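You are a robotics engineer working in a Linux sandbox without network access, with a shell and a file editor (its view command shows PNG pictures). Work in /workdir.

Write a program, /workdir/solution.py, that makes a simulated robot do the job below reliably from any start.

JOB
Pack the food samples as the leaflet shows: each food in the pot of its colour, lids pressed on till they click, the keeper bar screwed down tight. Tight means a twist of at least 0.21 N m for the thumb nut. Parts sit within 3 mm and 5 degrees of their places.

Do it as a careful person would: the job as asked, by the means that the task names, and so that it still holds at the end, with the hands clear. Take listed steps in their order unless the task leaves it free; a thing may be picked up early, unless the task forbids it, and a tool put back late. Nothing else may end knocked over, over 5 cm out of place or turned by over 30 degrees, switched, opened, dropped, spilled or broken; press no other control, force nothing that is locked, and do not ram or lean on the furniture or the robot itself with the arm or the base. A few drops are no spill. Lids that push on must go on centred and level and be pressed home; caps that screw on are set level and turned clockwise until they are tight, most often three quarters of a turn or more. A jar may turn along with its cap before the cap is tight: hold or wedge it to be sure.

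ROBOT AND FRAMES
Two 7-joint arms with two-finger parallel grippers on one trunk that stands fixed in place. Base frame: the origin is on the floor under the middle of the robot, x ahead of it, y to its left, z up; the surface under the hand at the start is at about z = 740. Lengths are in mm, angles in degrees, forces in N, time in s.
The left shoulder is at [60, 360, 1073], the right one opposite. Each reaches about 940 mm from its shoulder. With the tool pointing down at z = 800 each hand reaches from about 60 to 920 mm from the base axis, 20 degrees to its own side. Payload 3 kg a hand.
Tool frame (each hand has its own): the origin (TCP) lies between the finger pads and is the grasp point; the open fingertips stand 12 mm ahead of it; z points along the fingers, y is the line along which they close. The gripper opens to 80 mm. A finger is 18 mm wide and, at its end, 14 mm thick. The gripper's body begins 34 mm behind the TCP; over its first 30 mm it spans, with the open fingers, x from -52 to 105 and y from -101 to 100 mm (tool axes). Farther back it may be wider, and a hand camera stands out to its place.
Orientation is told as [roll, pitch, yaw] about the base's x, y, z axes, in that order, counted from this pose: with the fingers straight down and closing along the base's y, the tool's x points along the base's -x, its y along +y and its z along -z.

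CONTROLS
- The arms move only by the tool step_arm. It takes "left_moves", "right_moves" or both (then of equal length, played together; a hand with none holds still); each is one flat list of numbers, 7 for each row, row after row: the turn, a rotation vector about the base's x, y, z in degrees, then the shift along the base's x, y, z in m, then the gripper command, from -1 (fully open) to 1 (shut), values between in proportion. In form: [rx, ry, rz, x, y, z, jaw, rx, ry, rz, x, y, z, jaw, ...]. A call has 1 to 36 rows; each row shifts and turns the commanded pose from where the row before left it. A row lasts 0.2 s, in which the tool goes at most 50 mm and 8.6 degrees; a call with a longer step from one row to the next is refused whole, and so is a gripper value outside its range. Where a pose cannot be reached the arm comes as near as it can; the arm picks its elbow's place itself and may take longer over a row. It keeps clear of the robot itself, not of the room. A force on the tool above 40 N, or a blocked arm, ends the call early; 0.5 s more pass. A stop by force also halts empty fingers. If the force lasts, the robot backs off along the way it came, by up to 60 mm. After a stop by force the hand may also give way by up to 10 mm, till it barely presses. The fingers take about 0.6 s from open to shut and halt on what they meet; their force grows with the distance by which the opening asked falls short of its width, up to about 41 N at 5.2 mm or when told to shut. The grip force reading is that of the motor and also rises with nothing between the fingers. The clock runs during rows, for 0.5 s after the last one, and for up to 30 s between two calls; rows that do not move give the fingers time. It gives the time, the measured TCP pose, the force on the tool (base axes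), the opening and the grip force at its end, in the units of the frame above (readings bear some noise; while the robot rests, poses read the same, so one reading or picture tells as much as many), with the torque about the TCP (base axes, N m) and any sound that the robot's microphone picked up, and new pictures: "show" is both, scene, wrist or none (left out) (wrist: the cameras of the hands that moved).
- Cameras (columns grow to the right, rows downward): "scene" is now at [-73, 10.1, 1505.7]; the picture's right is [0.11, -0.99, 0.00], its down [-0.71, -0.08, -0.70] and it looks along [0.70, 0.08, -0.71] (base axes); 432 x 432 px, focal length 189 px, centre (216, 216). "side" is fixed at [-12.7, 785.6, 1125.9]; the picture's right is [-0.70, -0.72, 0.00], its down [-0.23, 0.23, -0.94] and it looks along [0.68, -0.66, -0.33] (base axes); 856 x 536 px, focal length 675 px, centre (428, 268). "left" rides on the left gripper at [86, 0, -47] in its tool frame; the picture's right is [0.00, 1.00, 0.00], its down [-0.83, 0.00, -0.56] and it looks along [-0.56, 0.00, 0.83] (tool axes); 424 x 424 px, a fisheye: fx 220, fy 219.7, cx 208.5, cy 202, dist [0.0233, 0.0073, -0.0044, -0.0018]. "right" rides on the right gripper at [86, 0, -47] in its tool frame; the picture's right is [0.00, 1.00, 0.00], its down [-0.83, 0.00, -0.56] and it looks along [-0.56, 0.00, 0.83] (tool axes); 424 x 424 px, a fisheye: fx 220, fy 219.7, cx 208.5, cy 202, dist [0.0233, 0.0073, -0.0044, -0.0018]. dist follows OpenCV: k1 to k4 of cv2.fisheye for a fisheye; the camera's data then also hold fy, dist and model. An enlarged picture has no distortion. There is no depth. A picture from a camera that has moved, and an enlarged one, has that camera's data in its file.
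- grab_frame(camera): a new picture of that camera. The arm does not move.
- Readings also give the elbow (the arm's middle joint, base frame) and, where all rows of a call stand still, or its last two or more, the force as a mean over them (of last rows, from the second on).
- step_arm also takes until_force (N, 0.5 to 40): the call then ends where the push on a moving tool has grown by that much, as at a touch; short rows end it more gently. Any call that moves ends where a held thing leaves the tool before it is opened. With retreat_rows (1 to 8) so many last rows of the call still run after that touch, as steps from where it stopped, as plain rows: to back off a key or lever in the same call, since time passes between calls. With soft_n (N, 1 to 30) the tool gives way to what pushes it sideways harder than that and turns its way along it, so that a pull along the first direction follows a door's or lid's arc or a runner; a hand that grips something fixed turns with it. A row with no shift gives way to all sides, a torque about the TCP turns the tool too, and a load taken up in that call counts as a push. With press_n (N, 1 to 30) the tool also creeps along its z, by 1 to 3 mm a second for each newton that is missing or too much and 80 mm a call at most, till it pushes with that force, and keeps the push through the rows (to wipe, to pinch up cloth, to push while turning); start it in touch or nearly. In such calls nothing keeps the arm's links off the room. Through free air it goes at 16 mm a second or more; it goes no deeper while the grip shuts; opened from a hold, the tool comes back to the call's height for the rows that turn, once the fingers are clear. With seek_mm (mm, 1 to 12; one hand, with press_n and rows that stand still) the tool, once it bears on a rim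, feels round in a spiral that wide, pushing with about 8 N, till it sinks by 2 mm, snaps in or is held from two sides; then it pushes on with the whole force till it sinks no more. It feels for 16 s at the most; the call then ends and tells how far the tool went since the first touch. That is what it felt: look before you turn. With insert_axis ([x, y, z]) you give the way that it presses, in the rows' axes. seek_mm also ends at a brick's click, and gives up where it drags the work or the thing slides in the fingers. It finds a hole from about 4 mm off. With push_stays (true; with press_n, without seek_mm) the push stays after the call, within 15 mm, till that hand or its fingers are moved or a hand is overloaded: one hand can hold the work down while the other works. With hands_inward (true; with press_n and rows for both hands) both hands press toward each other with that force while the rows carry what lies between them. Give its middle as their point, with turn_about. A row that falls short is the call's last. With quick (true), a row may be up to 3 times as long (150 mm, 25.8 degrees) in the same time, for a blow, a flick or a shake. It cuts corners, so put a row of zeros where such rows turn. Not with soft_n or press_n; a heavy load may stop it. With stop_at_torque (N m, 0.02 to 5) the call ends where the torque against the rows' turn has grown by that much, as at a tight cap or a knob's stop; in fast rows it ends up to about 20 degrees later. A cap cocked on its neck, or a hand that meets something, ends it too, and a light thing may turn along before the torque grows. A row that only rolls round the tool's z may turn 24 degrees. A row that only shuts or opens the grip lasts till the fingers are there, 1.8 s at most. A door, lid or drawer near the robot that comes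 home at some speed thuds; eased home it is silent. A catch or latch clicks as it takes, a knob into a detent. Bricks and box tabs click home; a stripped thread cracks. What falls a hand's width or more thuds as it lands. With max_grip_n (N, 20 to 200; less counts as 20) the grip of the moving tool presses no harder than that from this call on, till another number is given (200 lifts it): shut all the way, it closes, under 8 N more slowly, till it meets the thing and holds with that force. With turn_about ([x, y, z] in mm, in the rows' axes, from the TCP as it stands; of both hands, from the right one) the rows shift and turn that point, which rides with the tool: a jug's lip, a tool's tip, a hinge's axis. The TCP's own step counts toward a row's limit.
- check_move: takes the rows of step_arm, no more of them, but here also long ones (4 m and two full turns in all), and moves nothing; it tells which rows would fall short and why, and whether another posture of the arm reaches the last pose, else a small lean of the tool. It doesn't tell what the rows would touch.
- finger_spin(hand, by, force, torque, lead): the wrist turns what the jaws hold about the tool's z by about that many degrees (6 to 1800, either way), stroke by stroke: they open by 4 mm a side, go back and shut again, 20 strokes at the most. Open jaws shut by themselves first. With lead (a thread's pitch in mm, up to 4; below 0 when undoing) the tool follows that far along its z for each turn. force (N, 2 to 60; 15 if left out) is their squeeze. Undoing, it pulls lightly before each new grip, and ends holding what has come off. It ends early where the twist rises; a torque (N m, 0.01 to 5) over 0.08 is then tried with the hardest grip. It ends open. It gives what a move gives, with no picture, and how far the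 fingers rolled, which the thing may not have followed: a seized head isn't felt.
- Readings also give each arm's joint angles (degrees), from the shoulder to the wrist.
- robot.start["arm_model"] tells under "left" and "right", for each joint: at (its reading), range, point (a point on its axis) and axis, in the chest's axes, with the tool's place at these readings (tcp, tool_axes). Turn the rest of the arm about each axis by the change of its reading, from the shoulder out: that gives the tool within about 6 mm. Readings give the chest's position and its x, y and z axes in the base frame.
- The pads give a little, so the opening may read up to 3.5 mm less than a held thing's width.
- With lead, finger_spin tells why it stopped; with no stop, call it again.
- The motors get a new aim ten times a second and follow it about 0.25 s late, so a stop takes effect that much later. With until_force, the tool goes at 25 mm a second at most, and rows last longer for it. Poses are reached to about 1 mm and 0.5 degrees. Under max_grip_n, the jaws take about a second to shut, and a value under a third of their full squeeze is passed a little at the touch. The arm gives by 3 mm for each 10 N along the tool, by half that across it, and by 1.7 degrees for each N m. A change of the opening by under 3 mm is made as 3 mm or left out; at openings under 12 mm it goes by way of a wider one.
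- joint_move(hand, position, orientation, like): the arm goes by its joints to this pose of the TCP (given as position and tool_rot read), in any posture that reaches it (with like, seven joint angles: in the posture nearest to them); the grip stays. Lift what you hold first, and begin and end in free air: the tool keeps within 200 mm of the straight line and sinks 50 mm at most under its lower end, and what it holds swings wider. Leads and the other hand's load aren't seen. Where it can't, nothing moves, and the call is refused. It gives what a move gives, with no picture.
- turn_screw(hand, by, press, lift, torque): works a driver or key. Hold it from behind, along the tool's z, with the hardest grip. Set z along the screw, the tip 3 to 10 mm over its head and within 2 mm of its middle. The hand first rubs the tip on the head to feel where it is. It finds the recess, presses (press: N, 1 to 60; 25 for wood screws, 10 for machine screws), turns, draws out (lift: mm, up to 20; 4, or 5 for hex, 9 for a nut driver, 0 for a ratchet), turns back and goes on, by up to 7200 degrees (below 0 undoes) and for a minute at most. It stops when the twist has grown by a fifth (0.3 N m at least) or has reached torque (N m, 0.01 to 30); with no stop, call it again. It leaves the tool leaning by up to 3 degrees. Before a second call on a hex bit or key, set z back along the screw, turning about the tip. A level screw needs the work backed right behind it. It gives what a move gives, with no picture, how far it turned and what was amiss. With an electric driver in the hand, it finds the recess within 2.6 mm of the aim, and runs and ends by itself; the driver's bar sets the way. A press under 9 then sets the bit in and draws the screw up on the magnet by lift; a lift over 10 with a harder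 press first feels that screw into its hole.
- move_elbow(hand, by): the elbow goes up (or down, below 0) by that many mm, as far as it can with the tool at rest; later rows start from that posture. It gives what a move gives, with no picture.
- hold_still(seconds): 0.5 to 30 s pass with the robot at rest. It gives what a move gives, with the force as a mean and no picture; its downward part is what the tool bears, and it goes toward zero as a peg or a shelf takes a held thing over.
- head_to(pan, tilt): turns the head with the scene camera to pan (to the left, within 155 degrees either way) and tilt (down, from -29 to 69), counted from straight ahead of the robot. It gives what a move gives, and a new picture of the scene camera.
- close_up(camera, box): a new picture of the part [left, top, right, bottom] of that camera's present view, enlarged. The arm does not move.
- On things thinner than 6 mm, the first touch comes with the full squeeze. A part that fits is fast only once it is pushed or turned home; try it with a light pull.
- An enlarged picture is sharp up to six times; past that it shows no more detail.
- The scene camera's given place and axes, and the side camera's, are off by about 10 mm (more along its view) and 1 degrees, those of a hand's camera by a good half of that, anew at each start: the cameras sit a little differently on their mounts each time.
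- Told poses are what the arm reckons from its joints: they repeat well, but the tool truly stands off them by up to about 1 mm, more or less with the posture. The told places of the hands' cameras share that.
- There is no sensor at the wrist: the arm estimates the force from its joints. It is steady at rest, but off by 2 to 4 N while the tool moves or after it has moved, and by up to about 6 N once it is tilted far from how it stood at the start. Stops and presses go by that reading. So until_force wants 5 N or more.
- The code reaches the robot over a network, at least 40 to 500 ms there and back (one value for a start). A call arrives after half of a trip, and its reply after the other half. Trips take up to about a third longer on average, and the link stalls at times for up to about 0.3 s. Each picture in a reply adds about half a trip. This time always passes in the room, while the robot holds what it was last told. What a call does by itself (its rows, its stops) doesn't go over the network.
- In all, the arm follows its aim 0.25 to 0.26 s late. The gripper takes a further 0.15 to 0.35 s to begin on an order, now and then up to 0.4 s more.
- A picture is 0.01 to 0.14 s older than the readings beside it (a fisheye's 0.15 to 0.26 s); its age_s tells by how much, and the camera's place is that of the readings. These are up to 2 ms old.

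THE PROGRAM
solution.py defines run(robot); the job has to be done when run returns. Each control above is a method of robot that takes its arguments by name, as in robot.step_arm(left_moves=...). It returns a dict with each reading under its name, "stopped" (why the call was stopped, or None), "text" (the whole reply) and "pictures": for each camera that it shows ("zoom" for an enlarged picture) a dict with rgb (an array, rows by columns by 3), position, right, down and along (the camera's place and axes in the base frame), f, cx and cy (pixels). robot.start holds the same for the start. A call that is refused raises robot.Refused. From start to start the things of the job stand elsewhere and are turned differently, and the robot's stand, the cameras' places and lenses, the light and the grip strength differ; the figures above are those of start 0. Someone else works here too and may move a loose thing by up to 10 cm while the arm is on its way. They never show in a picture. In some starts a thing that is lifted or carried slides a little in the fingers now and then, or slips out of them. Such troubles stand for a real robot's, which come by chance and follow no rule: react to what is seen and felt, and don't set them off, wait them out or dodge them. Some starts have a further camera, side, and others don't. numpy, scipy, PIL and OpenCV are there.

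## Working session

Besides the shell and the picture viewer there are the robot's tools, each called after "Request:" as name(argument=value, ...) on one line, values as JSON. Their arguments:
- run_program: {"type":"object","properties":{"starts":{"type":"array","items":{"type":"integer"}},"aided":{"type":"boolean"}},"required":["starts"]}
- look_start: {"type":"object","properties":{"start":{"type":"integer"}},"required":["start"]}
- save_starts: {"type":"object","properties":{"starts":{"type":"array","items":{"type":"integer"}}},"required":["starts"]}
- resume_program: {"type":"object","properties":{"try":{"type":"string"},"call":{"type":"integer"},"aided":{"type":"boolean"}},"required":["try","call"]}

Start 0 reads:
time: 0.0
left_position: [653.7, 196.2, 1030.2]
left_tool_rot: [0.0, -0.1, 0.0]
left_wrist_force: [0.0, 0.0, 0.0]
left_torque: [0.0, 0.0, 0.0]
left_finger_gap: 80.1
left_grasp_force: 0.1
left_joint angles: [11.5, 13.7, 4.2, 106.8, -1.1, 59.5, 16.2]
left_elbow: [209.9, 322.9, 1361.1]
right_position: [555.5, -364.3, 1058.6]
right_tool_rot: [0.0, 0.0, 0.0]
right_wrist_force: [0.0, 0.0, 0.0]
right_torque: [0.0, 0.0, 0.0]
right_finger_gap: 80.1
right_grasp_force: 0.0
right_joint angles: [-1.1, -8.0, 0.6, 129.8, 0.1, 58.3, -0.5]
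right_elbow: [96.8, -360.2, 1396.9]
chest position: [0.1, 0.1, 1073.0]
chest axes: [[1.0, -0.0002, 0.0], [0.0002, 1.0, 0.0], [0.0, 0.0, 1.0]]
head pan, tilt: [6.3, 45.4]
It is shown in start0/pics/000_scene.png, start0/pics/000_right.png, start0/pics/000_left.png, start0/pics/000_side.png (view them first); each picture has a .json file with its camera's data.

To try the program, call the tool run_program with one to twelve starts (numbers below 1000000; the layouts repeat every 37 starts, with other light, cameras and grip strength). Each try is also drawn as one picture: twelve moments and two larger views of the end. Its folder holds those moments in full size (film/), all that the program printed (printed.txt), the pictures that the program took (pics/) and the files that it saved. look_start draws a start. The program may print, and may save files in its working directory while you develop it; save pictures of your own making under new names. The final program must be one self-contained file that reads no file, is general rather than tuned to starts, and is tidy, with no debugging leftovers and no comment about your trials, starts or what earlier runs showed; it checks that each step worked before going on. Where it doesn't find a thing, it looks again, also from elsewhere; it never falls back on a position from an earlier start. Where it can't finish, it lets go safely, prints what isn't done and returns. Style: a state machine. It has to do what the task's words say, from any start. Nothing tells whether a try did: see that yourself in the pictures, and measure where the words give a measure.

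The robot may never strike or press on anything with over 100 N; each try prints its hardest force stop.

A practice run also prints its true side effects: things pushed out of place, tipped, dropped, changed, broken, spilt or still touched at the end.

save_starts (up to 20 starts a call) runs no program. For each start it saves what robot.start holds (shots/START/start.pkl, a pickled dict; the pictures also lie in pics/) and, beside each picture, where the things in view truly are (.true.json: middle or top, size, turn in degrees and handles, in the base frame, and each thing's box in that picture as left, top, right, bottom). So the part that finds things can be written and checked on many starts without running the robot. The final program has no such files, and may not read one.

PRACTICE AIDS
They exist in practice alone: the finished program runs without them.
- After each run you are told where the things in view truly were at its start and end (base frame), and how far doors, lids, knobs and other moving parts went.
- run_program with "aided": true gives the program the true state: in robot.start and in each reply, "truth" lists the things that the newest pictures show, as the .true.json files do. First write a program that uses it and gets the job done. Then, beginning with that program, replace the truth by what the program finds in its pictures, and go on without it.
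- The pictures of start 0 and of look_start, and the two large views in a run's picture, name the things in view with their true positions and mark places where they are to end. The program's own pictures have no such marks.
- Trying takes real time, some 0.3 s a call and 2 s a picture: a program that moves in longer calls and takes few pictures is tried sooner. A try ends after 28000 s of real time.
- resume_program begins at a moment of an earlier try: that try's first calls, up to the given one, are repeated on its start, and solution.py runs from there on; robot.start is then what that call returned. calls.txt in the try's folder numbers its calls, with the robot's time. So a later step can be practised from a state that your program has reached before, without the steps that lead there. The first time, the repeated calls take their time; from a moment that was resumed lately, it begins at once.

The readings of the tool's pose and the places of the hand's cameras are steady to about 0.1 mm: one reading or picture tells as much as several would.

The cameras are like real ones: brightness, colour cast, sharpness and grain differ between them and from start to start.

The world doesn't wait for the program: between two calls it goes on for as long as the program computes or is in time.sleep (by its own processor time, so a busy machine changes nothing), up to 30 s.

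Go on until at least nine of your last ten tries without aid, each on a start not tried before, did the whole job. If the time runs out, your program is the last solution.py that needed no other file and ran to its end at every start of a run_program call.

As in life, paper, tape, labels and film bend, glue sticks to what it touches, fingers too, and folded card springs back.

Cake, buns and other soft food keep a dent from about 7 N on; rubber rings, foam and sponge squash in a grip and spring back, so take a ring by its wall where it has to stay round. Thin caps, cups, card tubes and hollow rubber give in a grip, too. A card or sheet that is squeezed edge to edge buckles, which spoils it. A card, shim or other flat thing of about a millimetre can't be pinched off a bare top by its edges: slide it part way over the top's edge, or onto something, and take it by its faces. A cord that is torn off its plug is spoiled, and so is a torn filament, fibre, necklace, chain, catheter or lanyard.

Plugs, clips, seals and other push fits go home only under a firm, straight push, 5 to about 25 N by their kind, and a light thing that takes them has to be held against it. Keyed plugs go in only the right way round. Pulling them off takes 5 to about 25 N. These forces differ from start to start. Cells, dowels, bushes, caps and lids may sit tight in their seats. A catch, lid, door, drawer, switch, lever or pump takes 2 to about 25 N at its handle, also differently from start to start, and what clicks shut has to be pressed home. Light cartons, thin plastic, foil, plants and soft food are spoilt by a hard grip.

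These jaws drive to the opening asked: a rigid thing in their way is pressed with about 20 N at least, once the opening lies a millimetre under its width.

```bash
cd /workdir; ls -laR . | head -50; cat start0/pics/*.json; nproc; free -g; python3 -c "import sys,cv2,scipy,numpy;print(sys.version,cv2.__version__,scipy.__version__,numpy.__version__)"
```

```text
.:
total 16
drwxr-xr-x  4 agent agent 4096 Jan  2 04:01 .
drwxr-xr-x 22 root  root  4096 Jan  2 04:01 ..
drwxr-xr-x  2 agent agent 4096 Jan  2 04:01 pics
drwxr-xr-x  3 agent agent 4096 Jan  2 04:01 start0

./pics:
total 8
drwxr-xr-x 2 agent agent 4096 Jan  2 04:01 .
drwxr-xr-x 4 agent agent 4096 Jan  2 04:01 ..

./start0:
total 12
drwxr-xr-x 3 agent agent 4096 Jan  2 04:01 .
drwxr-xr-x 4 agent agent 4096 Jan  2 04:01 ..
drwxr-xr-x 2 agent agent 4096 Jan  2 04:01 pics

./start0/pics:
total 1524
drwxr-xr-x 2 agent agent   4096 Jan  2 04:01 .
drwxr-xr-x 3 agent agent   4096 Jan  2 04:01 ..
-rw-r--r-- 1 agent agent    272 Jan  1  1970 000_left.json
-rw-r--r-- 1 agent agent 303237 Jan  1  1970 000_left.png
-rw-r--r-- 1 agent agent    270 Jan  1  1970 000_right.json
-rw-r--r-- 1 agent agent 293458 Jan  1  1970 000_right.png
-rw-r--r-- 1 agent agent    194 Jan  1  1970 000_scene.json
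-rw-r--r-- 1 agent agent 307135 Jan  1  1970 000_scene.png
-rw-r--r-- 1 agent agent    196 Jan  1  1970 000_side.json
-rw-r--r-- 1 agent agent 624344 Jan  1  1970 000_side.png
{"position": [568.4, 194.7, 1078.6], "right": [0.0004, 1.0, -0.0005], "down": [0.8262, -0.0001, 0.5632], "along": [0.5632, -0.0006, -0.8262], "f": 220.0, "cx": 208.5, "cy": 202.0, "fy": 219.7, "dist": [0.0233, 0.0073, -0.0044, -0.0018], "model": "fisheye", "age_s": 0.237}{"position": [470.8, -365.6, 1106.1], "right": [0.001, 1.0, -0.0003], "down": [0.8271, -0.0006, 0.562], "along": [0.562, -0.0008, -0.8271], "f": 220.0, "cx": 208.5, "cy": 202.0, "fy": 219.7, "dist": [0.0233, 0.0073, -0.0044, -0.0018], "model": "fisheye", "age_s": 0.187}{"position": [-73.0, 10.1, 1505.7], "right": [0.1102, -0.9939, 0.0], "down": [-0.708, -0.0785, -0.7018], "along": [0.6975, 0.0773, -0.7124], "f": 188.8, "cx": 216.0, "cy": 216.0, "age_s": 0.049}{"position": [-12.7, 785.6, 1125.9], "right": [-0.6961, -0.7179, 0.0], "down": [-0.235, 0.2279, -0.9449], "along": [0.6783, -0.6578, -0.3274], "f": 675.4, "cx": 428.0, "cy": 268.0, "age_s": 0.026}2
               total        used        free      shared  buff/cache   available
Mem:               3           0           3           0           0           3
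Swap:              0           0           0
3.13.15 (main, Aug  5 2026, 12:25:43) [GCC 15.3.0] 4.12.0 1.16.1 2.3.5
```

View /workdir/start0/pics/000_scene.png

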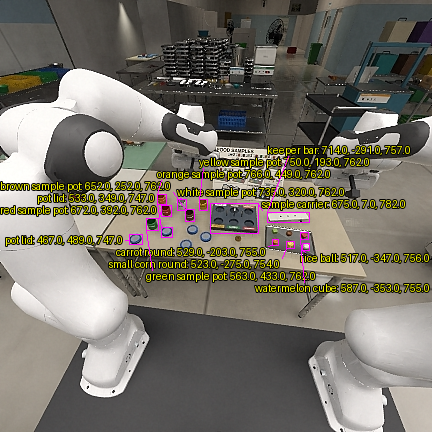

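View /workdir/start0/pics/000_side.png

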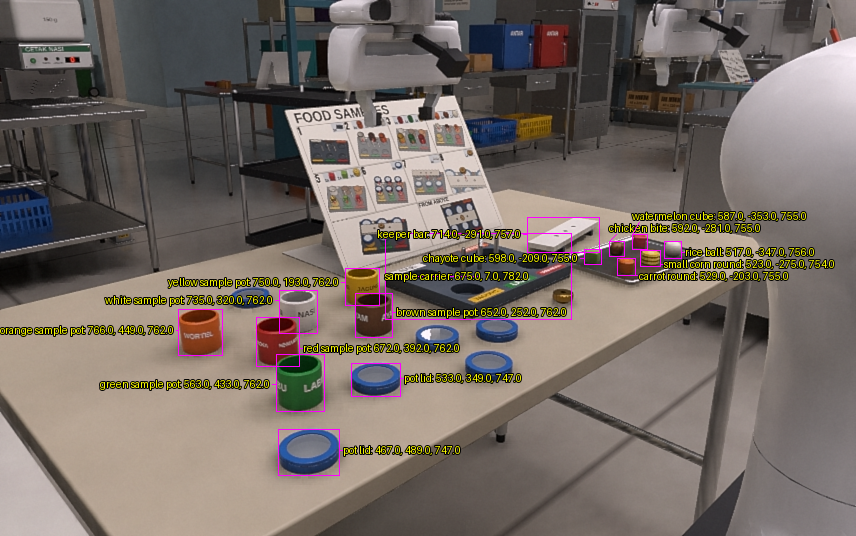

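View /workdir/start0/pics/000_left.png

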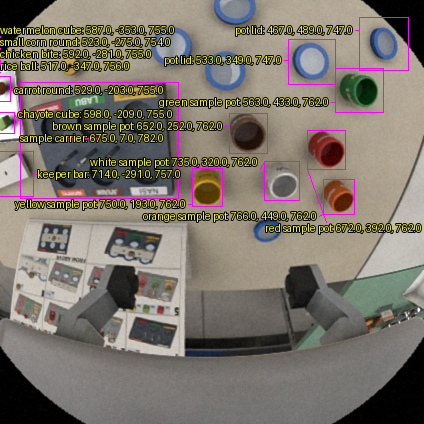

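View /workdir/start0/pics/000_right.png

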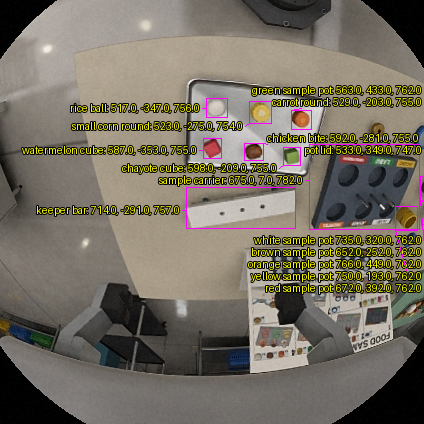

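Request:
save_starts(starts=[0,1,2,3,4,5,6,7,8,9,10,11,12,13,14,15,16,17,18,19])

```text
shots/0: start.pkl, pics/000_scene.true.json, pics/000_right.true.json, pics/000_left.true.json, pics/000_side.true.json
shots/1: start.pkl, pics/000_scene.true.json, pics/000_right.true.json, pics/000_left.true.json, pics/000_side.true.json
shots/2: start.pkl, pics/000_scene.true.json, pics/000_right.true.json, pics/000_left.true.json, pics/000_side.true.json
shots/3: start.pkl, pics/000_scene.true.json, pics/000_right.true.json, pics/000_left.true.json, pics/000_side.true.json
shots/4: start.pkl, pics/000_scene.true.json, pics/000_right.true.json, pics/000_left.true.json, pics/000_side.true.json
shots/5: start.pkl, pics/000_scene.true.json, pics/000_right.true.json, pics/000_left.true.json, pics/000_side.true.json
shots/6: start.pkl, pics/000_scene.true.json, pics/000_right.true.json, pics/000_left.true.json, pics/000_side.true.json
shots/7: start.pkl, pics/000_scene.true.json, pics/000_right.true.json, pics/000_left.true.json, pics/000_side.true.json
shots/8: start.pkl, pics/000_scene.true.json, pics/000_right.true.json, pics/000_left.true.json, pics/000_side.true.json
shots/9: start.pkl, pics/000_scene.true.json, pics/000_right.true.json, pics/000_left.true.json, pics/000_side.true.json
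shots/10: start.pkl, pics/000_scene.true.json, pics/000_right.true.json, pics/000_left.true.json, pics/000_side.true.json
shots/11: start.pkl, pics/000_scene.true.json, pics/000_right.true.json, pics/000_left.true.json, pics/000_side.true.json
shots/12: start.pkl, pics/000_scene.true.json, pics/000_right.true.json, pics/000_left.true.json, pics/000_side.true.json
shots/13: start.pkl, pics/000_scene.true.json, pics/000_right.true.json, pics/000_left.true.json, pics/000_side.true.json
shots/14: start.pkl, pics/000_scene.true.json, pics/000_right.true.json, pics/000_left.true.json, pics/000_side.true.json
shots/15: start.pkl, pics/000_scene.true.json, pics/000_right.true.json, pics/000_left.true.json, pics/000_side.true.json
shots/16: start.pkl, pics/000_scene.true.json, pics/000_right.true.json, pics/000_left.true.json, pics/000_side.true.json
shots/17: start.pkl, pics/000_scene.true.json, pics/000_right.true.json, pics/000_left.true.json, pics/000_side.true.json
shots/18: start.pkl, pics/000_scene.true.json, pics/000_right.true.json, pics/000_left.true.json, pics/000_side.true.json
shots/19: start.pkl, pics/000_scene.true.json, pics/000_right.true.json, pics/000_left.true.json, pics/000_side.true.json
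```

```bash
cd /workdir; ls -R shots | head -40; ls pics | head; cat shots/0/*.true.json shots/0/pics/*.true.json 2>/dev/null | head -300
```

```text
shots:
0
1
10
11
12
13
14
15
16
17
18
19
2
3
4
5
6
7
8
9

shots/0:
pics
start.pkl

shots/0/pics:
000_left.json
000_left.png
000_left.true.json
000_right.json
000_right.png
000_right.true.json
000_scene.json
000_scene.png
000_scene.true.json
000_side.json
000_side.png
000_side.true.json

{"time_s": 0.0, "things": [{"name": "sample carrier", "centre": [675.0, 7.0, 782.0], "size": [250.0, 188.0, 84.0], "yaw": -89.0, "tilt": 0, "foot_top_z": [740.0, 824.0], "box": [20, 82, 178, 198]}, {"name": "white sample pot", "centre": [735.0, 320.0, 762.0], "size": [50.0, 50.0, 45.0], "yaw": -91.0, "tilt": 0, "foot_top_z": [740.0, 785.0], "box": [264, 161, 299, 200]}, {"name": "rice ball", "centre": [517.0, -347.0, 756.0], "size": [30.0, 29.0, 25.0], "yaw": -81.0, "tilt": 0, "foot_top_z": [744.0, 769.0], "box": [-36, 91, -28, 107]}, {"name": "brown sample pot", "centre": [652.0, 252.0, 762.0], "size": [50.0, 50.0, 45.0], "yaw": -66.0, "tilt": 0, "foot_top_z": [740.0, 785.0], "box": [229, 113, 267, 153]}, {"name": "chicken bite", "centre": [592.0, -281.0, 755.0], "size": [31.0, 25.0, 23.0], "yaw": -67.0, "tilt": 0, "foot_top_z": [744.0, 767.0], "box": [-23, 117, -7, 135]}, {"name": "orange sample pot", "centre": [766.0, 449.0, 762.0], "size": [50.0, 50.0, 45.0], "yaw": -122.0, "tilt": 0, "foot_top_z": [740.0, 785.0], "box": [323, 179, 354, 214]}, {"name": "carrot round", "centre": [529.0, -203.0, 755.0], "size": [27.0, 27.0, 22.0], "yaw": -95.0, "tilt": 0, "foot_top_z": [744.0, 766.0], "box": [-12, 76, 10, 101]}, {"name": "yellow sample pot", "centre": [750.0, 193.0, 762.0], "size": [50.0, 50.0, 45.0], "yaw": 139.0, "tilt": 0, "foot_top_z":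 [740.0, 785.0], "box": [192, 168, 222, 206]}, {"name": "small corn round", "centre": [523.0, -275.0, 754.0], "size": [31.0, 29.0, 21.0], "yaw": -88.0, "tilt": 0, "foot_top_z": [744.0, 765.0], "box": [-31, 81, -9, 108]}, {"name": "green sample pot", "centre": [563.0, 433.0, 762.0], "size": [50.0, 50.0, 45.0], "yaw": -75.0, "tilt": 0, "foot_top_z": [740.0, 785.0], "box": [335, 68, 383, 112]}, {"name": "chayote cube", "centre": [598.0, -209.0, 755.0], "size": [24.0, 23.0, 22.0], "yaw": -74.0, "tilt": 0, "foot_top_z": [744.0, 766.0], "box": [-5, 112, 14, 133]}, {"name": "red sample pot", "centre": [672.0, 392.0, 762.0], "size": [50.0, 50.0, 45.0], "yaw": -73.0, "tilt": 0, "foot_top_z": [740.0, 785.0], "box": [307, 130, 345, 169]}, {"name": "watermelon cube", "centre": [587.0, -353.0, 755.0], "size": [24.0, 24.0, 23.0], "yaw": -60.0, "tilt": 0, "foot_top_z": [744.0, 767.0], "box": [-38, 119, -22, 139]}, {"name": "keeper bar", "centre": [714.0, -291.0, 757.0], "size": [220.0, 54.0, 10.0], "yaw": -79.0, "tilt": 0, "foot_top_z": [752.0, 762.0], "box": [-27, 151, 33, 196]}, {"name": "pot lid", "centre": [467.0, 489.0, 747.0], "size": [57.0, 57.0, 13.0], "yaw": 43.0, "tilt": 0, "foot_top_z": [740.0, 753.0], "box": [359, 17, 408, 70]}, {"name": "pot lid", "centre": [533.0, 349.0, 747.0], "size": [57.0, 57.0, 13.0], "yaw": -71.0, "tilt": 0, "foot_top_z": [740.0, 753.0], "box": [288, 39, 335, 84]}]}{"time_s": 0.0, "things": [{"name": "sample carrier", "centre": [675.0, 7.0, 782.0], "size": [250.0, 188.0, 84.0], "yaw": -89.0, "tilt": 0, "foot_top_z": [740.0, 824.0], "box": [309, 144, 419, 229]}, {"name": "white sample pot", "centre": [735.0, 320.0, 762.0], "size": [50.0, 50.0, 45.0], "yaw": -91.0, "tilt": 0, "foot_top_z": [740.0, 785.0], "box": [421, 201, 440, 224]}, {"name": "rice ball",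 "centre": [517.0, -347.0, 756.0], "size": [30.0, 29.0, 25.0], "yaw": -81.0, "tilt": 0, "foot_top_z": [744.0, 769.0], "box": [206, 98, 227, 117]}, {"name": "brown sample pot", "centre": [652.0, 252.0, 762.0], "size": [50.0, 50.0, 45.0], "yaw": -66.0, "tilt": 0, "foot_top_z": [740.0, 785.0], "box": [420, 176, 442, 200]}, {"name": "chicken bite", "centre": [592.0, -281.0, 755.0], "size": [31.0, 25.0, 23.0], "yaw": -67.0, "tilt": 0, "foot_top_z": [744.0, 767.0], "box": [244, 143, 263, 160]}, {"name": "orange sample pot", "centre": [766.0, 449.0, 762.0], "size": [50.0, 50.0, 45.0], "yaw": -122.0, "tilt": 0, "foot_top_z": [740.0, 785.0], "box": [436, 209, 453, 229]}, {"name": "carrot round", "centre": [529.0, -203.0, 755.0], "size": [27.0, 27.0, 22.0], "yaw": -95.0, "tilt": 0, "foot_top_z": [744.0, 766.0], "box": [291, 110, 311, 129]}, {"name": "yellow sample pot", "centre": [750.0, 193.0, 762.0], "size": [50.0, 50.0, 45.0], "yaw": 139.0, "tilt": 0, "foot_top_z": [740.0, 785.0], "box": [395, 206, 417, 230]}, {"name": "small corn round", "centre": [523.0, -275.0, 754.0], "size": [31.0, 29.0, 21.0], "yaw": -88.0, "tilt": 0, "foot_top_z": [744.0, 765.0], "box": [249, 101, 271, 123]}, {"name": "green sample pot", "centre": [563.0, 433.0, 762.0], "size": [50.0, 50.0, 45.0], "yaw": -75.0, "tilt": 0, "foot_top_z": [740.0, 785.0], "box": [458, 156, 464, 172]}, {"name": "chayote cube", "centre": [598.0, -209.0, 755.0], "size": [24.0, 23.0, 22.0], "yaw": -74.0, "tilt": 0, "foot_top_z": [744.0, 766.0], "box": [283, 147, 300, 165]}, {"name": "red sample pot", "centre": [672.0, 392.0, 762.0], "size": [50.0, 50.0, 45.0], "yaw": -73.0, "tilt": 0, "foot_top_z": [740.0, 785.0], "box": [441, 184, 458, 206]}, {"name": "watermelon cube", "centre": [587.0, -353.0, 755.0], "size": [24.0, 24.0, 23.0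], "yaw": -60.0, "tilt": 0, "foot_top_z": [744.0, 767.0], "box": [203, 138, 221, 158]}, {"name": "keeper bar", "centre": [714.0, -291.0, 757.0], "size": [220.0, 54.0, 10.0], "yaw": -79.0, "tilt": 0, "foot_top_z": [752.0, 762.0], "box": [186, 187, 295, 228]}, {"name": "pot lid", "centre": [467.0, 489.0, 747.0], "size": [57.0, 57.0, 13.0], "yaw": 43.0, "tilt": 0, "foot_top_z": [740.0, 753.0]}, {"name": "pot lid", "centre": [533.0, 349.0, 747.0], "size": [57.0, 57.0, 13.0], "yaw": -71.0, "tilt": 0, "foot_top_z": [740.0, 753.0], "box": [448, 138, 463, 163]}]}{"time_s": 0.0, "things": [{"name": "sample carrier", "centre": [675.0, 7.0, 782.0], "size": [250.0, 188.0, 84.0], "yaw": -89.0, "tilt": 0, "foot_top_z": [740.0, 824.0], "box": [210, 203, 258, 233]}, {"name": "white sample pot", "centre": [735.0, 320.0, 762.0], "size": [50.0, 50.0, 45.0], "yaw": -91.0, "tilt": 0, "foot_top_z": [740.0, 785.0], "box": [177, 199, 186, 210]}, {"name": "rice ball", "centre": [517.0, -347.0, 756.0], "size": [30.0, 29.0, 25.0], "yaw": -81.0, "tilt": 0, "foot_top_z": [744.0, 769.0], "box": [302, 243, 309, 250]}, {"name": "brown sample pot", "centre": [652.0, 252.0, 762.0], "size": [50.0, 50.0, 45.0], "yaw": -66.0, "tilt": 0, "foot_top_z": [740.0, 785.0], "box": [185, 209, 194, 221]}, {"name": "chicken bite", "centre": [592.0, -281.0, 755.0], "size": [31.0, 25.0, 23.0], "yaw": -67.0, "tilt": 0, "foot_top_z": [744.0, 767.0]}, {"name": "orange sample pot", "centre": [766.0, 449.0, 762.0], "size": [50.0, 50.0, 45.0], "yaw": -122.0, "tilt": 0, "foot_top_z": [740.0, 785.0], "box": [157, 194, 166, 204]}, {"name": "carrot round", "centre": [529.0, -203.0, 755.0], "size": [27.0, 27.0, 22.0], "yaw": -95.0, "tilt": 0, "foot_top_z": [744.0, 766.0], "box": [272, 239, 278, 245]}, {"name": "yellow sample pot",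 "centre": [750.0, 193.0, 762.0], "size": [50.0, 50.0, 45.0], "yaw": 139.0, "tilt": 0, "foot_top_z": [740.0, 785.0], "box": [199, 199, 207, 210]}, {"name": "small corn round", "centre": [523.0, -275.0, 754.0], "size": [31.0, 29.0, 21.0], "yaw": -88.0, "tilt": 0, "foot_top_z": [744.0, 765.0], "box": [286, 241, 294, 248]}, {"name": "green sample pot", "centre": [563.0, 433.0, 762.0], "size": [50.0, 50.0, 45.0], "yaw": -75.0, "tilt": 0, "foot_top_z": [740.0, 785.0], "box": [146, 218, 158, 230]}, {"name": "chayote cube", "centre": [598.0, -209.0, 755.0], "size": [24.0, 23.0, 22.0], "yaw": -74.0, "tilt": 0, "foot_top_z": [744.0, 766.0]}, {"name": "red sample pot", "centre": [672.0, 392.0, 762.0], "size": [50.0, 50.0, 45.0], "yaw": -73.0, "tilt": 0, "foot_top_z": [740.0, 785.0], "box": [161, 205, 171, 216]}, {"name": "watermelon cube", "centre": [587.0, -353.0, 755.0], "size": [24.0, 24.0, 23.0], "yaw": -60.0, "tilt": 0, "foot_top_z": [744.0, 767.0], "box": [300, 232, 308, 239]}, {"name": "keeper bar", "centre": [714.0, -291.0, 757.0], "size": [220.0, 54.0, 10.0], "yaw": -79.0, "tilt": 0, "foot_top_z": [752.0, 762.0], "box": [267, 212, 309, 222]}, {"name": "pot lid", "centre": [467.0, 489.0, 747.0], "size": [57.0, 57.0, 13.0], "yaw": 43.0, "tilt": 0, "foot_top_z": [740.0, 753.0], "box": [129, 234, 142, 244]}, {"name": "pot lid", "centre": [533.0, 349.0, 747.0], "size": [57.0, 57.0, 13.0], "yaw": -71.0, "tilt": 0, "foot_top_z": [740.0, 753.0], "box": [161, 227, 172, 237]}]}{"time_s": 0.0, "things": [{"name": "sample carrier", "centre": [675.0, 7.0, 782.0], "size": [250.0, 188.0, 84.0], "yaw": -89.0, "tilt": 0, "foot_top_z": [740.0, 824.0], "box": [385, 233, 571, 319]}, {"name": "white sample pot", "centre": [735.0, 320.0, 762.0], "size": [50.0, 50.0, 45.0], "yaw": -91.0, "tilt":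 0, "foot_top_z": [740.0, 785.0], "box": [279, 290, 317, 333]}, {"name": "rice ball", "centre": [517.0, -347.0, 756.0], "size": [30.0, 29.0, 25.0], "yaw": -81.0, "tilt": 0, "foot_top_z": [744.0, 769.0], "box": [664, 241, 681, 258]}, {"name": "brown sample pot", "centre": [652.0, 252.0, 762.0], "size": [50.0, 50.0, 45.0], "yaw": -66.0, "tilt": 0, "foot_top_z": [740.0, 785.0], "box": [355, 293, 392, 337]}, {"name": "chicken bite", "centre": [592.0, -281.0, 755.0], "size": [31.0, 25.0, 23.0], "yaw": -67.0, "tilt": 0, "foot_top_z": [744.0, 767.0], "box": [609, 241, 624, 256]}, {"name": "orange sample pot", "centre": [766.0, 449.0, 762.0], "size": [50.0, 50.0, 45.0], "yaw": -122.0, "tilt": 0, "foot_top_z": [740.0, 785.0], "box": [178, 309, 222, 355]}, {"name": "carrot round", "centre": [529.0, -203.0, 755.0], "size": [27.0, 27.0, 22.0], "yaw": -95.0, "tilt": 0, "foot_top_z": [744.0, 766.0], "box": [617, 258, 635, 275]}, {"name": "yellow sample pot", "centre": [750.0, 193.0, 762.0], "size": [50.0, 50.0, 45.0], "yaw": 139.0, "tilt": 0, "foot_top_z": [740.0, 785.0], "box": [345, 268, 379, 305]}, {"name": "small corn round", "centre": [523.0, -275.0, 754.0], "size": [31.0, 29.0, 21.0], "yaw": -88.0, "tilt": 0, "foot_top_z": [744.0, 765.0], "box": [640, 250, 660, 266]}, {"name": "green sample pot", "centre": [563.0, 433.0, 762.0], "size": [50.0, 50.0, 45.0], "yaw": -75.0, "tilt": 0, "foot_top_z": [740.0, 785.0], "box": [276, 354, 324, 411]}, {"name": "chayote cube", "centre": [598.0, -209.0, 755.0], "size": [24.0, 23.0, 22.0], "yaw": -74.0, "tilt": 0, "foot_top_z": [744.0, 766.0], "box": [584, 249, 601, 264]}, {"name": "red sample pot", "centre": [672.0, 392.0, 762.0], "size": [50.0, 50.0, 45.0], "yaw": -73.0, "tilt": 0, "foot_top_z": [740.0, 785.0], "box": [256, 317, 299, 366]},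 {"name": "watermelon cube", "centre": [587.0, -353.0, 755.0], "size": [24.0, 24.0, 23.0], "yaw": -60.0, "tilt": 0, "foot_top_z": [744.0, 767.0], "box": [632, 234, 647, 249]}, {"name": "keeper bar", "centre": [714.0, -291.0, 757.0], "size": [220.0, 54.0, 10.0], "yaw": -79.0, "tilt": 0, "foot_top_z": [752.0, 762.0], "box": [527, 217, 599, 252]}, {"name": "pot lid", "centre": [467.0, 489.0, 747.0], "size": [57.0, 57.0, 13.0], "yaw": 43.0, "tilt": 0, "foot_top_z": [740.0, 753.0], "box": [278, 429, 339, 475]}, {"name": "pot lid", "centre": [533.0, 349.0, 747.0], "size": [57.0, 57.0, 13.0], "yaw": -71.0, "tilt": 0, "foot_top_z": [740.0, 753.0], "box": [351, 363, 400, 396]}]}
```

Request:
save_starts(starts=[20,21,22,23,24,25,26,27,28,29,30,31,32,33,34,35,36])

```text
shots/20: start.pkl, pics/000_scene.true.json, pics/000_right.true.json, pics/000_left.true.json, pics/000_side.true.json
shots/21: start.pkl, pics/000_scene.true.json, pics/000_right.true.json, pics/000_left.true.json, pics/000_side.true.json
shots/22: start.pkl, pics/000_scene.true.json, pics/000_right.true.json, pics/000_left.true.json, pics/000_side.true.json
shots/23: start.pkl, pics/000_scene.true.json, pics/000_right.true.json, pics/000_left.true.json, pics/000_side.true.json
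shots/24: start.pkl, pics/000_scene.true.json, pics/000_right.true.json, pics/000_left.true.json, pics/000_side.true.json
shots/25: start.pkl, pics/000_scene.true.json, pics/000_right.true.json, pics/000_left.true.json, pics/000_side.true.json
shots/26: start.pkl, pics/000_scene.true.json, pics/000_right.true.json, pics/000_left.true.json, pics/000_side.true.json
shots/27: start.pkl, pics/000_scene.true.json, pics/000_right.true.json, pics/000_left.true.json, pics/000_side.true.json
shots/28: start.pkl, pics/000_scene.true.json, pics/000_right.true.json, pics/000_left.true.json, pics/000_side.true.json
shots/29: start.pkl, pics/000_scene.true.json, pics/000_right.true.json, pics/000_left.true.json, pics/000_side.true.json
shots/30: start.pkl, pics/000_scene.true.json, pics/000_right.true.json, pics/000_left.true.json, pics/000_side.true.json
shots/31: start.pkl, pics/000_scene.true.json, pics/000_right.true.json, pics/000_left.true.json, pics/000_side.true.json
shots/32: start.pkl, pics/000_scene.true.json, pics/000_right.true.json, pics/000_left.true.json, pics/000_side.true.json
shots/33: start.pkl, pics/000_scene.true.json, pics/000_right.true.json, pics/000_left.true.json, pics/000_side.true.json
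shots/34: start.pkl, pics/000_scene.true.json, pics/000_right.true.json, pics/000_left.true.json, pics/000_side.true.json
shots/35: start.pkl, pics/000_scene.true.json, pics/000_right.true.json, pics/000_left.true.json, pics/000_side.true.json
shots/36: start.pkl, pics/000_scene.true.json, pics/000_right.true.json, pics/000_left.true.json, pics/000_side.true.json
```

```bash
cd /workdir; python3 -c "
import pickle,json,glob
s=pickle.load(open('shots/0/start.pkl','rb'))
for k,v in s.items():
    if k=='pictures':
        for c,p in v.items(): print(c,{a:(b.shape if hasattr(b,'shape') and a=='rgb' else b) for a,b in p.items()})
    else: print(k,repr(v))
"
python3 -c "
import cv2
im=cv2.imread('/workdir/shots/0/pics/000_side.png')
c=im[80:300,270:530]
cv2.imwrite('/workdir/v.png',cv2.resize(c,None,fx=4,fy=4,interpolation=cv2.INTER_CUBIC))
"
```

```text
stopped None
text 'time: 0.0\nleft_position: [653.7, 196.2, 1030.2]\nleft_tool_rot: [0.0, -0.1, 0.0]\nleft_wrist_force: [0.0, 0.0, 0.0]\nleft_torque: [0.0, 0.0, 0.0]\nleft_finger_gap: 80.1\nleft_grasp_force: 0.1\nleft_joint angles: [11.5, 13.7, 4.2, 106.8, -1.1, 59.5, 16.2]\nleft_elbow: [209.9, 322.9, 1361.1]\nright_position: [555.5, -364.3, 1058.6]\nright_tool_rot: [0.0, 0.0, 0.0]\nright_wrist_force: [0.0, 0.0, 0.0]\nright_torque: [0.0, 0.0, 0.0]\nright_finger_gap: 80.1\nright_grasp_force: 0.0\nright_joint angles: [-1.1, -8.0, 0.6, 129.8, 0.1, 58.3, -0.5]\nright_elbow: [96.8, -360.2, 1396.9]\nchest position: [0.1, 0.1, 1073.0]\nchest axes: [[1.0, -0.0002, 0.0], [0.0002, 1.0, 0.0], [0.0, 0.0, 1.0]]\nhead pan, tilt: [6.3, 45.4]'
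time 0.0
left_position [653.7, 196.2, 1030.2]
left_tool_rot [0.0, -0.1, 0.0]
left_wrist_force [0.0, 0.0, 0.0]
left_torque [0.0, 0.0, 0.0]
left_finger_gap 80.1
left_grasp_force 0.1
left_joint angles [11.5, 13.7, 4.2, 106.8, -1.1, 59.5, 16.2]
left_elbow [209.9, 322.9, 1361.1]
right_position [555.5, -364.3, 1058.6]
right_tool_rot [0.0, 0.0, 0.0]
right_wrist_force [0.0, 0.0, 0.0]
right_torque [0.0, 0.0, 0.0]
right_finger_gap 80.1
right_grasp_force 0.0
right_joint angles [-1.1, -8.0, 0.6, 129.8, 0.1, 58.3, -0.5]
right_elbow [96.8, -360.2, 1396.9]
chest position [0.1, 0.1, 1073.0]
chest axes [[1.0, -0.0002, 0.0], [0.0002, 1.0, 0.0], [0.0, 0.0, 1.0]]
head pan, tilt [6.3, 45.4]
scene {'position': array([ -73. ,   10.1, 1505.7]), 'right': array([ 0.1102, -0.9939,  0.    ]), 'down': array([-0.708 , -0.0785, -0.7018]), 'along': array([ 0.6975,  0.0773, -0.7124]), 'f': 188.8, 'cx': 216.0, 'cy': 216.0, 'age_s': 0.049, 'rgb': (432, 432, 3)}
right {'position': array([ 470.8, -365.6, 1106.1]), 'right': array([ 1.e-03,  1.e+00, -3.e-04]), 'down': array([ 8.271e-01, -6.000e-04,  5.620e-01]), 'along': array([ 5.620e-01, -8.000e-04, -8.271e-01]), 'f': 220.0, 'cx': 208.5, 'cy': 202.0, 'fy': 219.7, 'dist': array([ 0.0233,  0.0073, -0.0044, -0.0018]), 'model': 'fisheye', 'age_s': 0.187, 'rgb': (424, 424, 3)}
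left {'position': array([ 568.4,  194.7, 1078.6]), 'right': array([ 4.e-04,  1.e+00, -5.e-04]), 'down': array([ 8.262e-01, -1.000e-04,  5.632e-01]), 'along': array([ 5.632e-01, -6.000e-04, -8.262e-01]), 'f': 220.0, 'cx': 208.5, 'cy': 202.0, 'fy': 219.7, 'dist': array([ 0.0233,  0.0073, -0.0044, -0.0018]), 'model': 'fisheye', 'age_s': 0.237, 'rgb': (424, 424, 3)}
side {'position': array([ -12.7,  785.6, 1125.9]), 'right': array([-0.6961, -0.7179,  0.    ]), 'down': array([-0.235 ,  0.2279, -0.9449]), 'along': array([ 0.6783, -0.6578, -0.3274]), 'f': 675.4, 'cx': 428.0, 'cy': 268.0, 'age_s': 0.026, 'rgb': (536, 856, 3)}
arm_model {'left': {'at': [11.53, 13.68, 4.18, 106.82, -1.13, 59.46, 16.17], 'range': [[-164.0, 164.0], [-99.0, 99.0], [-164.0, 164.0], [6.0, 174.0], [-164.0, 164.0], [-33.0, 179.0], [-209.0, 119.0]], 'point': [[60.0, 360.0, 0.0], [60.0, 360.0, 0.0], [133.2, 345.1, 307.0], [210.3, 323.2, 287.6], [568.9, 220.9, 164.0], [568.9, 220.9, 164.0], [653.5, 196.3, 57.2]], 'axis': [[0.0, 0.0, -1.0], [0.1999, 0.9798, 0.0], [-0.2317, 0.0473, -0.9716], [0.2688, 0.963, -0.0173], [-0.8279, 0.2402, 0.5069], [0.2784, 0.9605, -0.0003], [-0.0012, 0.0006, 1.0]], 'slides': [False, False, False, False, False, False, False], 'tcp': [653.6, 196.3, -42.8], 'tool_axes': [[-1.0, 0.0, -0.0012], [0.0, 1.0, -0.0006], [0.0012, -0.0006, -1.0]]}, 'right': {'at': [-1.08, -8.04, 0.59, 129.79, 0.08, 58.26, -0.53], 'range': [[-164.0, 164.0], [-99.0, 99.0], [-164.0, 164.0], [6.0, 174.0], [-164.0, 164.0], [-33.0, 179.0], [-209.0, 119.0]], 'point': [[60.0, -360.0, 0.0], [60.0, -360.0, 0.0], [15.8, -359.2, 312.9], [97.5, -359.9, 324.4], [467.4, -363.3, 192.5], [467.4, -363.3, 192.5], [555.4, -364.2, 85.5]], 'axis': [[0.0, 0.0, 1.0], [0.0189, 0.9998, 0.0], [-0.1399, 0.0026, 0.9902], [0.0088, 1.0, -0.0014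], [0.8503, -0.0082, -0.5262], [0.0095, 1.0, -0.0002], [-0.0001, -0.0002, -1.0]], 'slides': [False, False, False, False, False, False, False], 'tcp': [555.4, -364.2, -14.5], 'tool_axes': [[-1.0, 0.0003, 0.0001], [0.0003, 1.0, -0.0002], [-0.0001, -0.0002, -1.0]]}}
```

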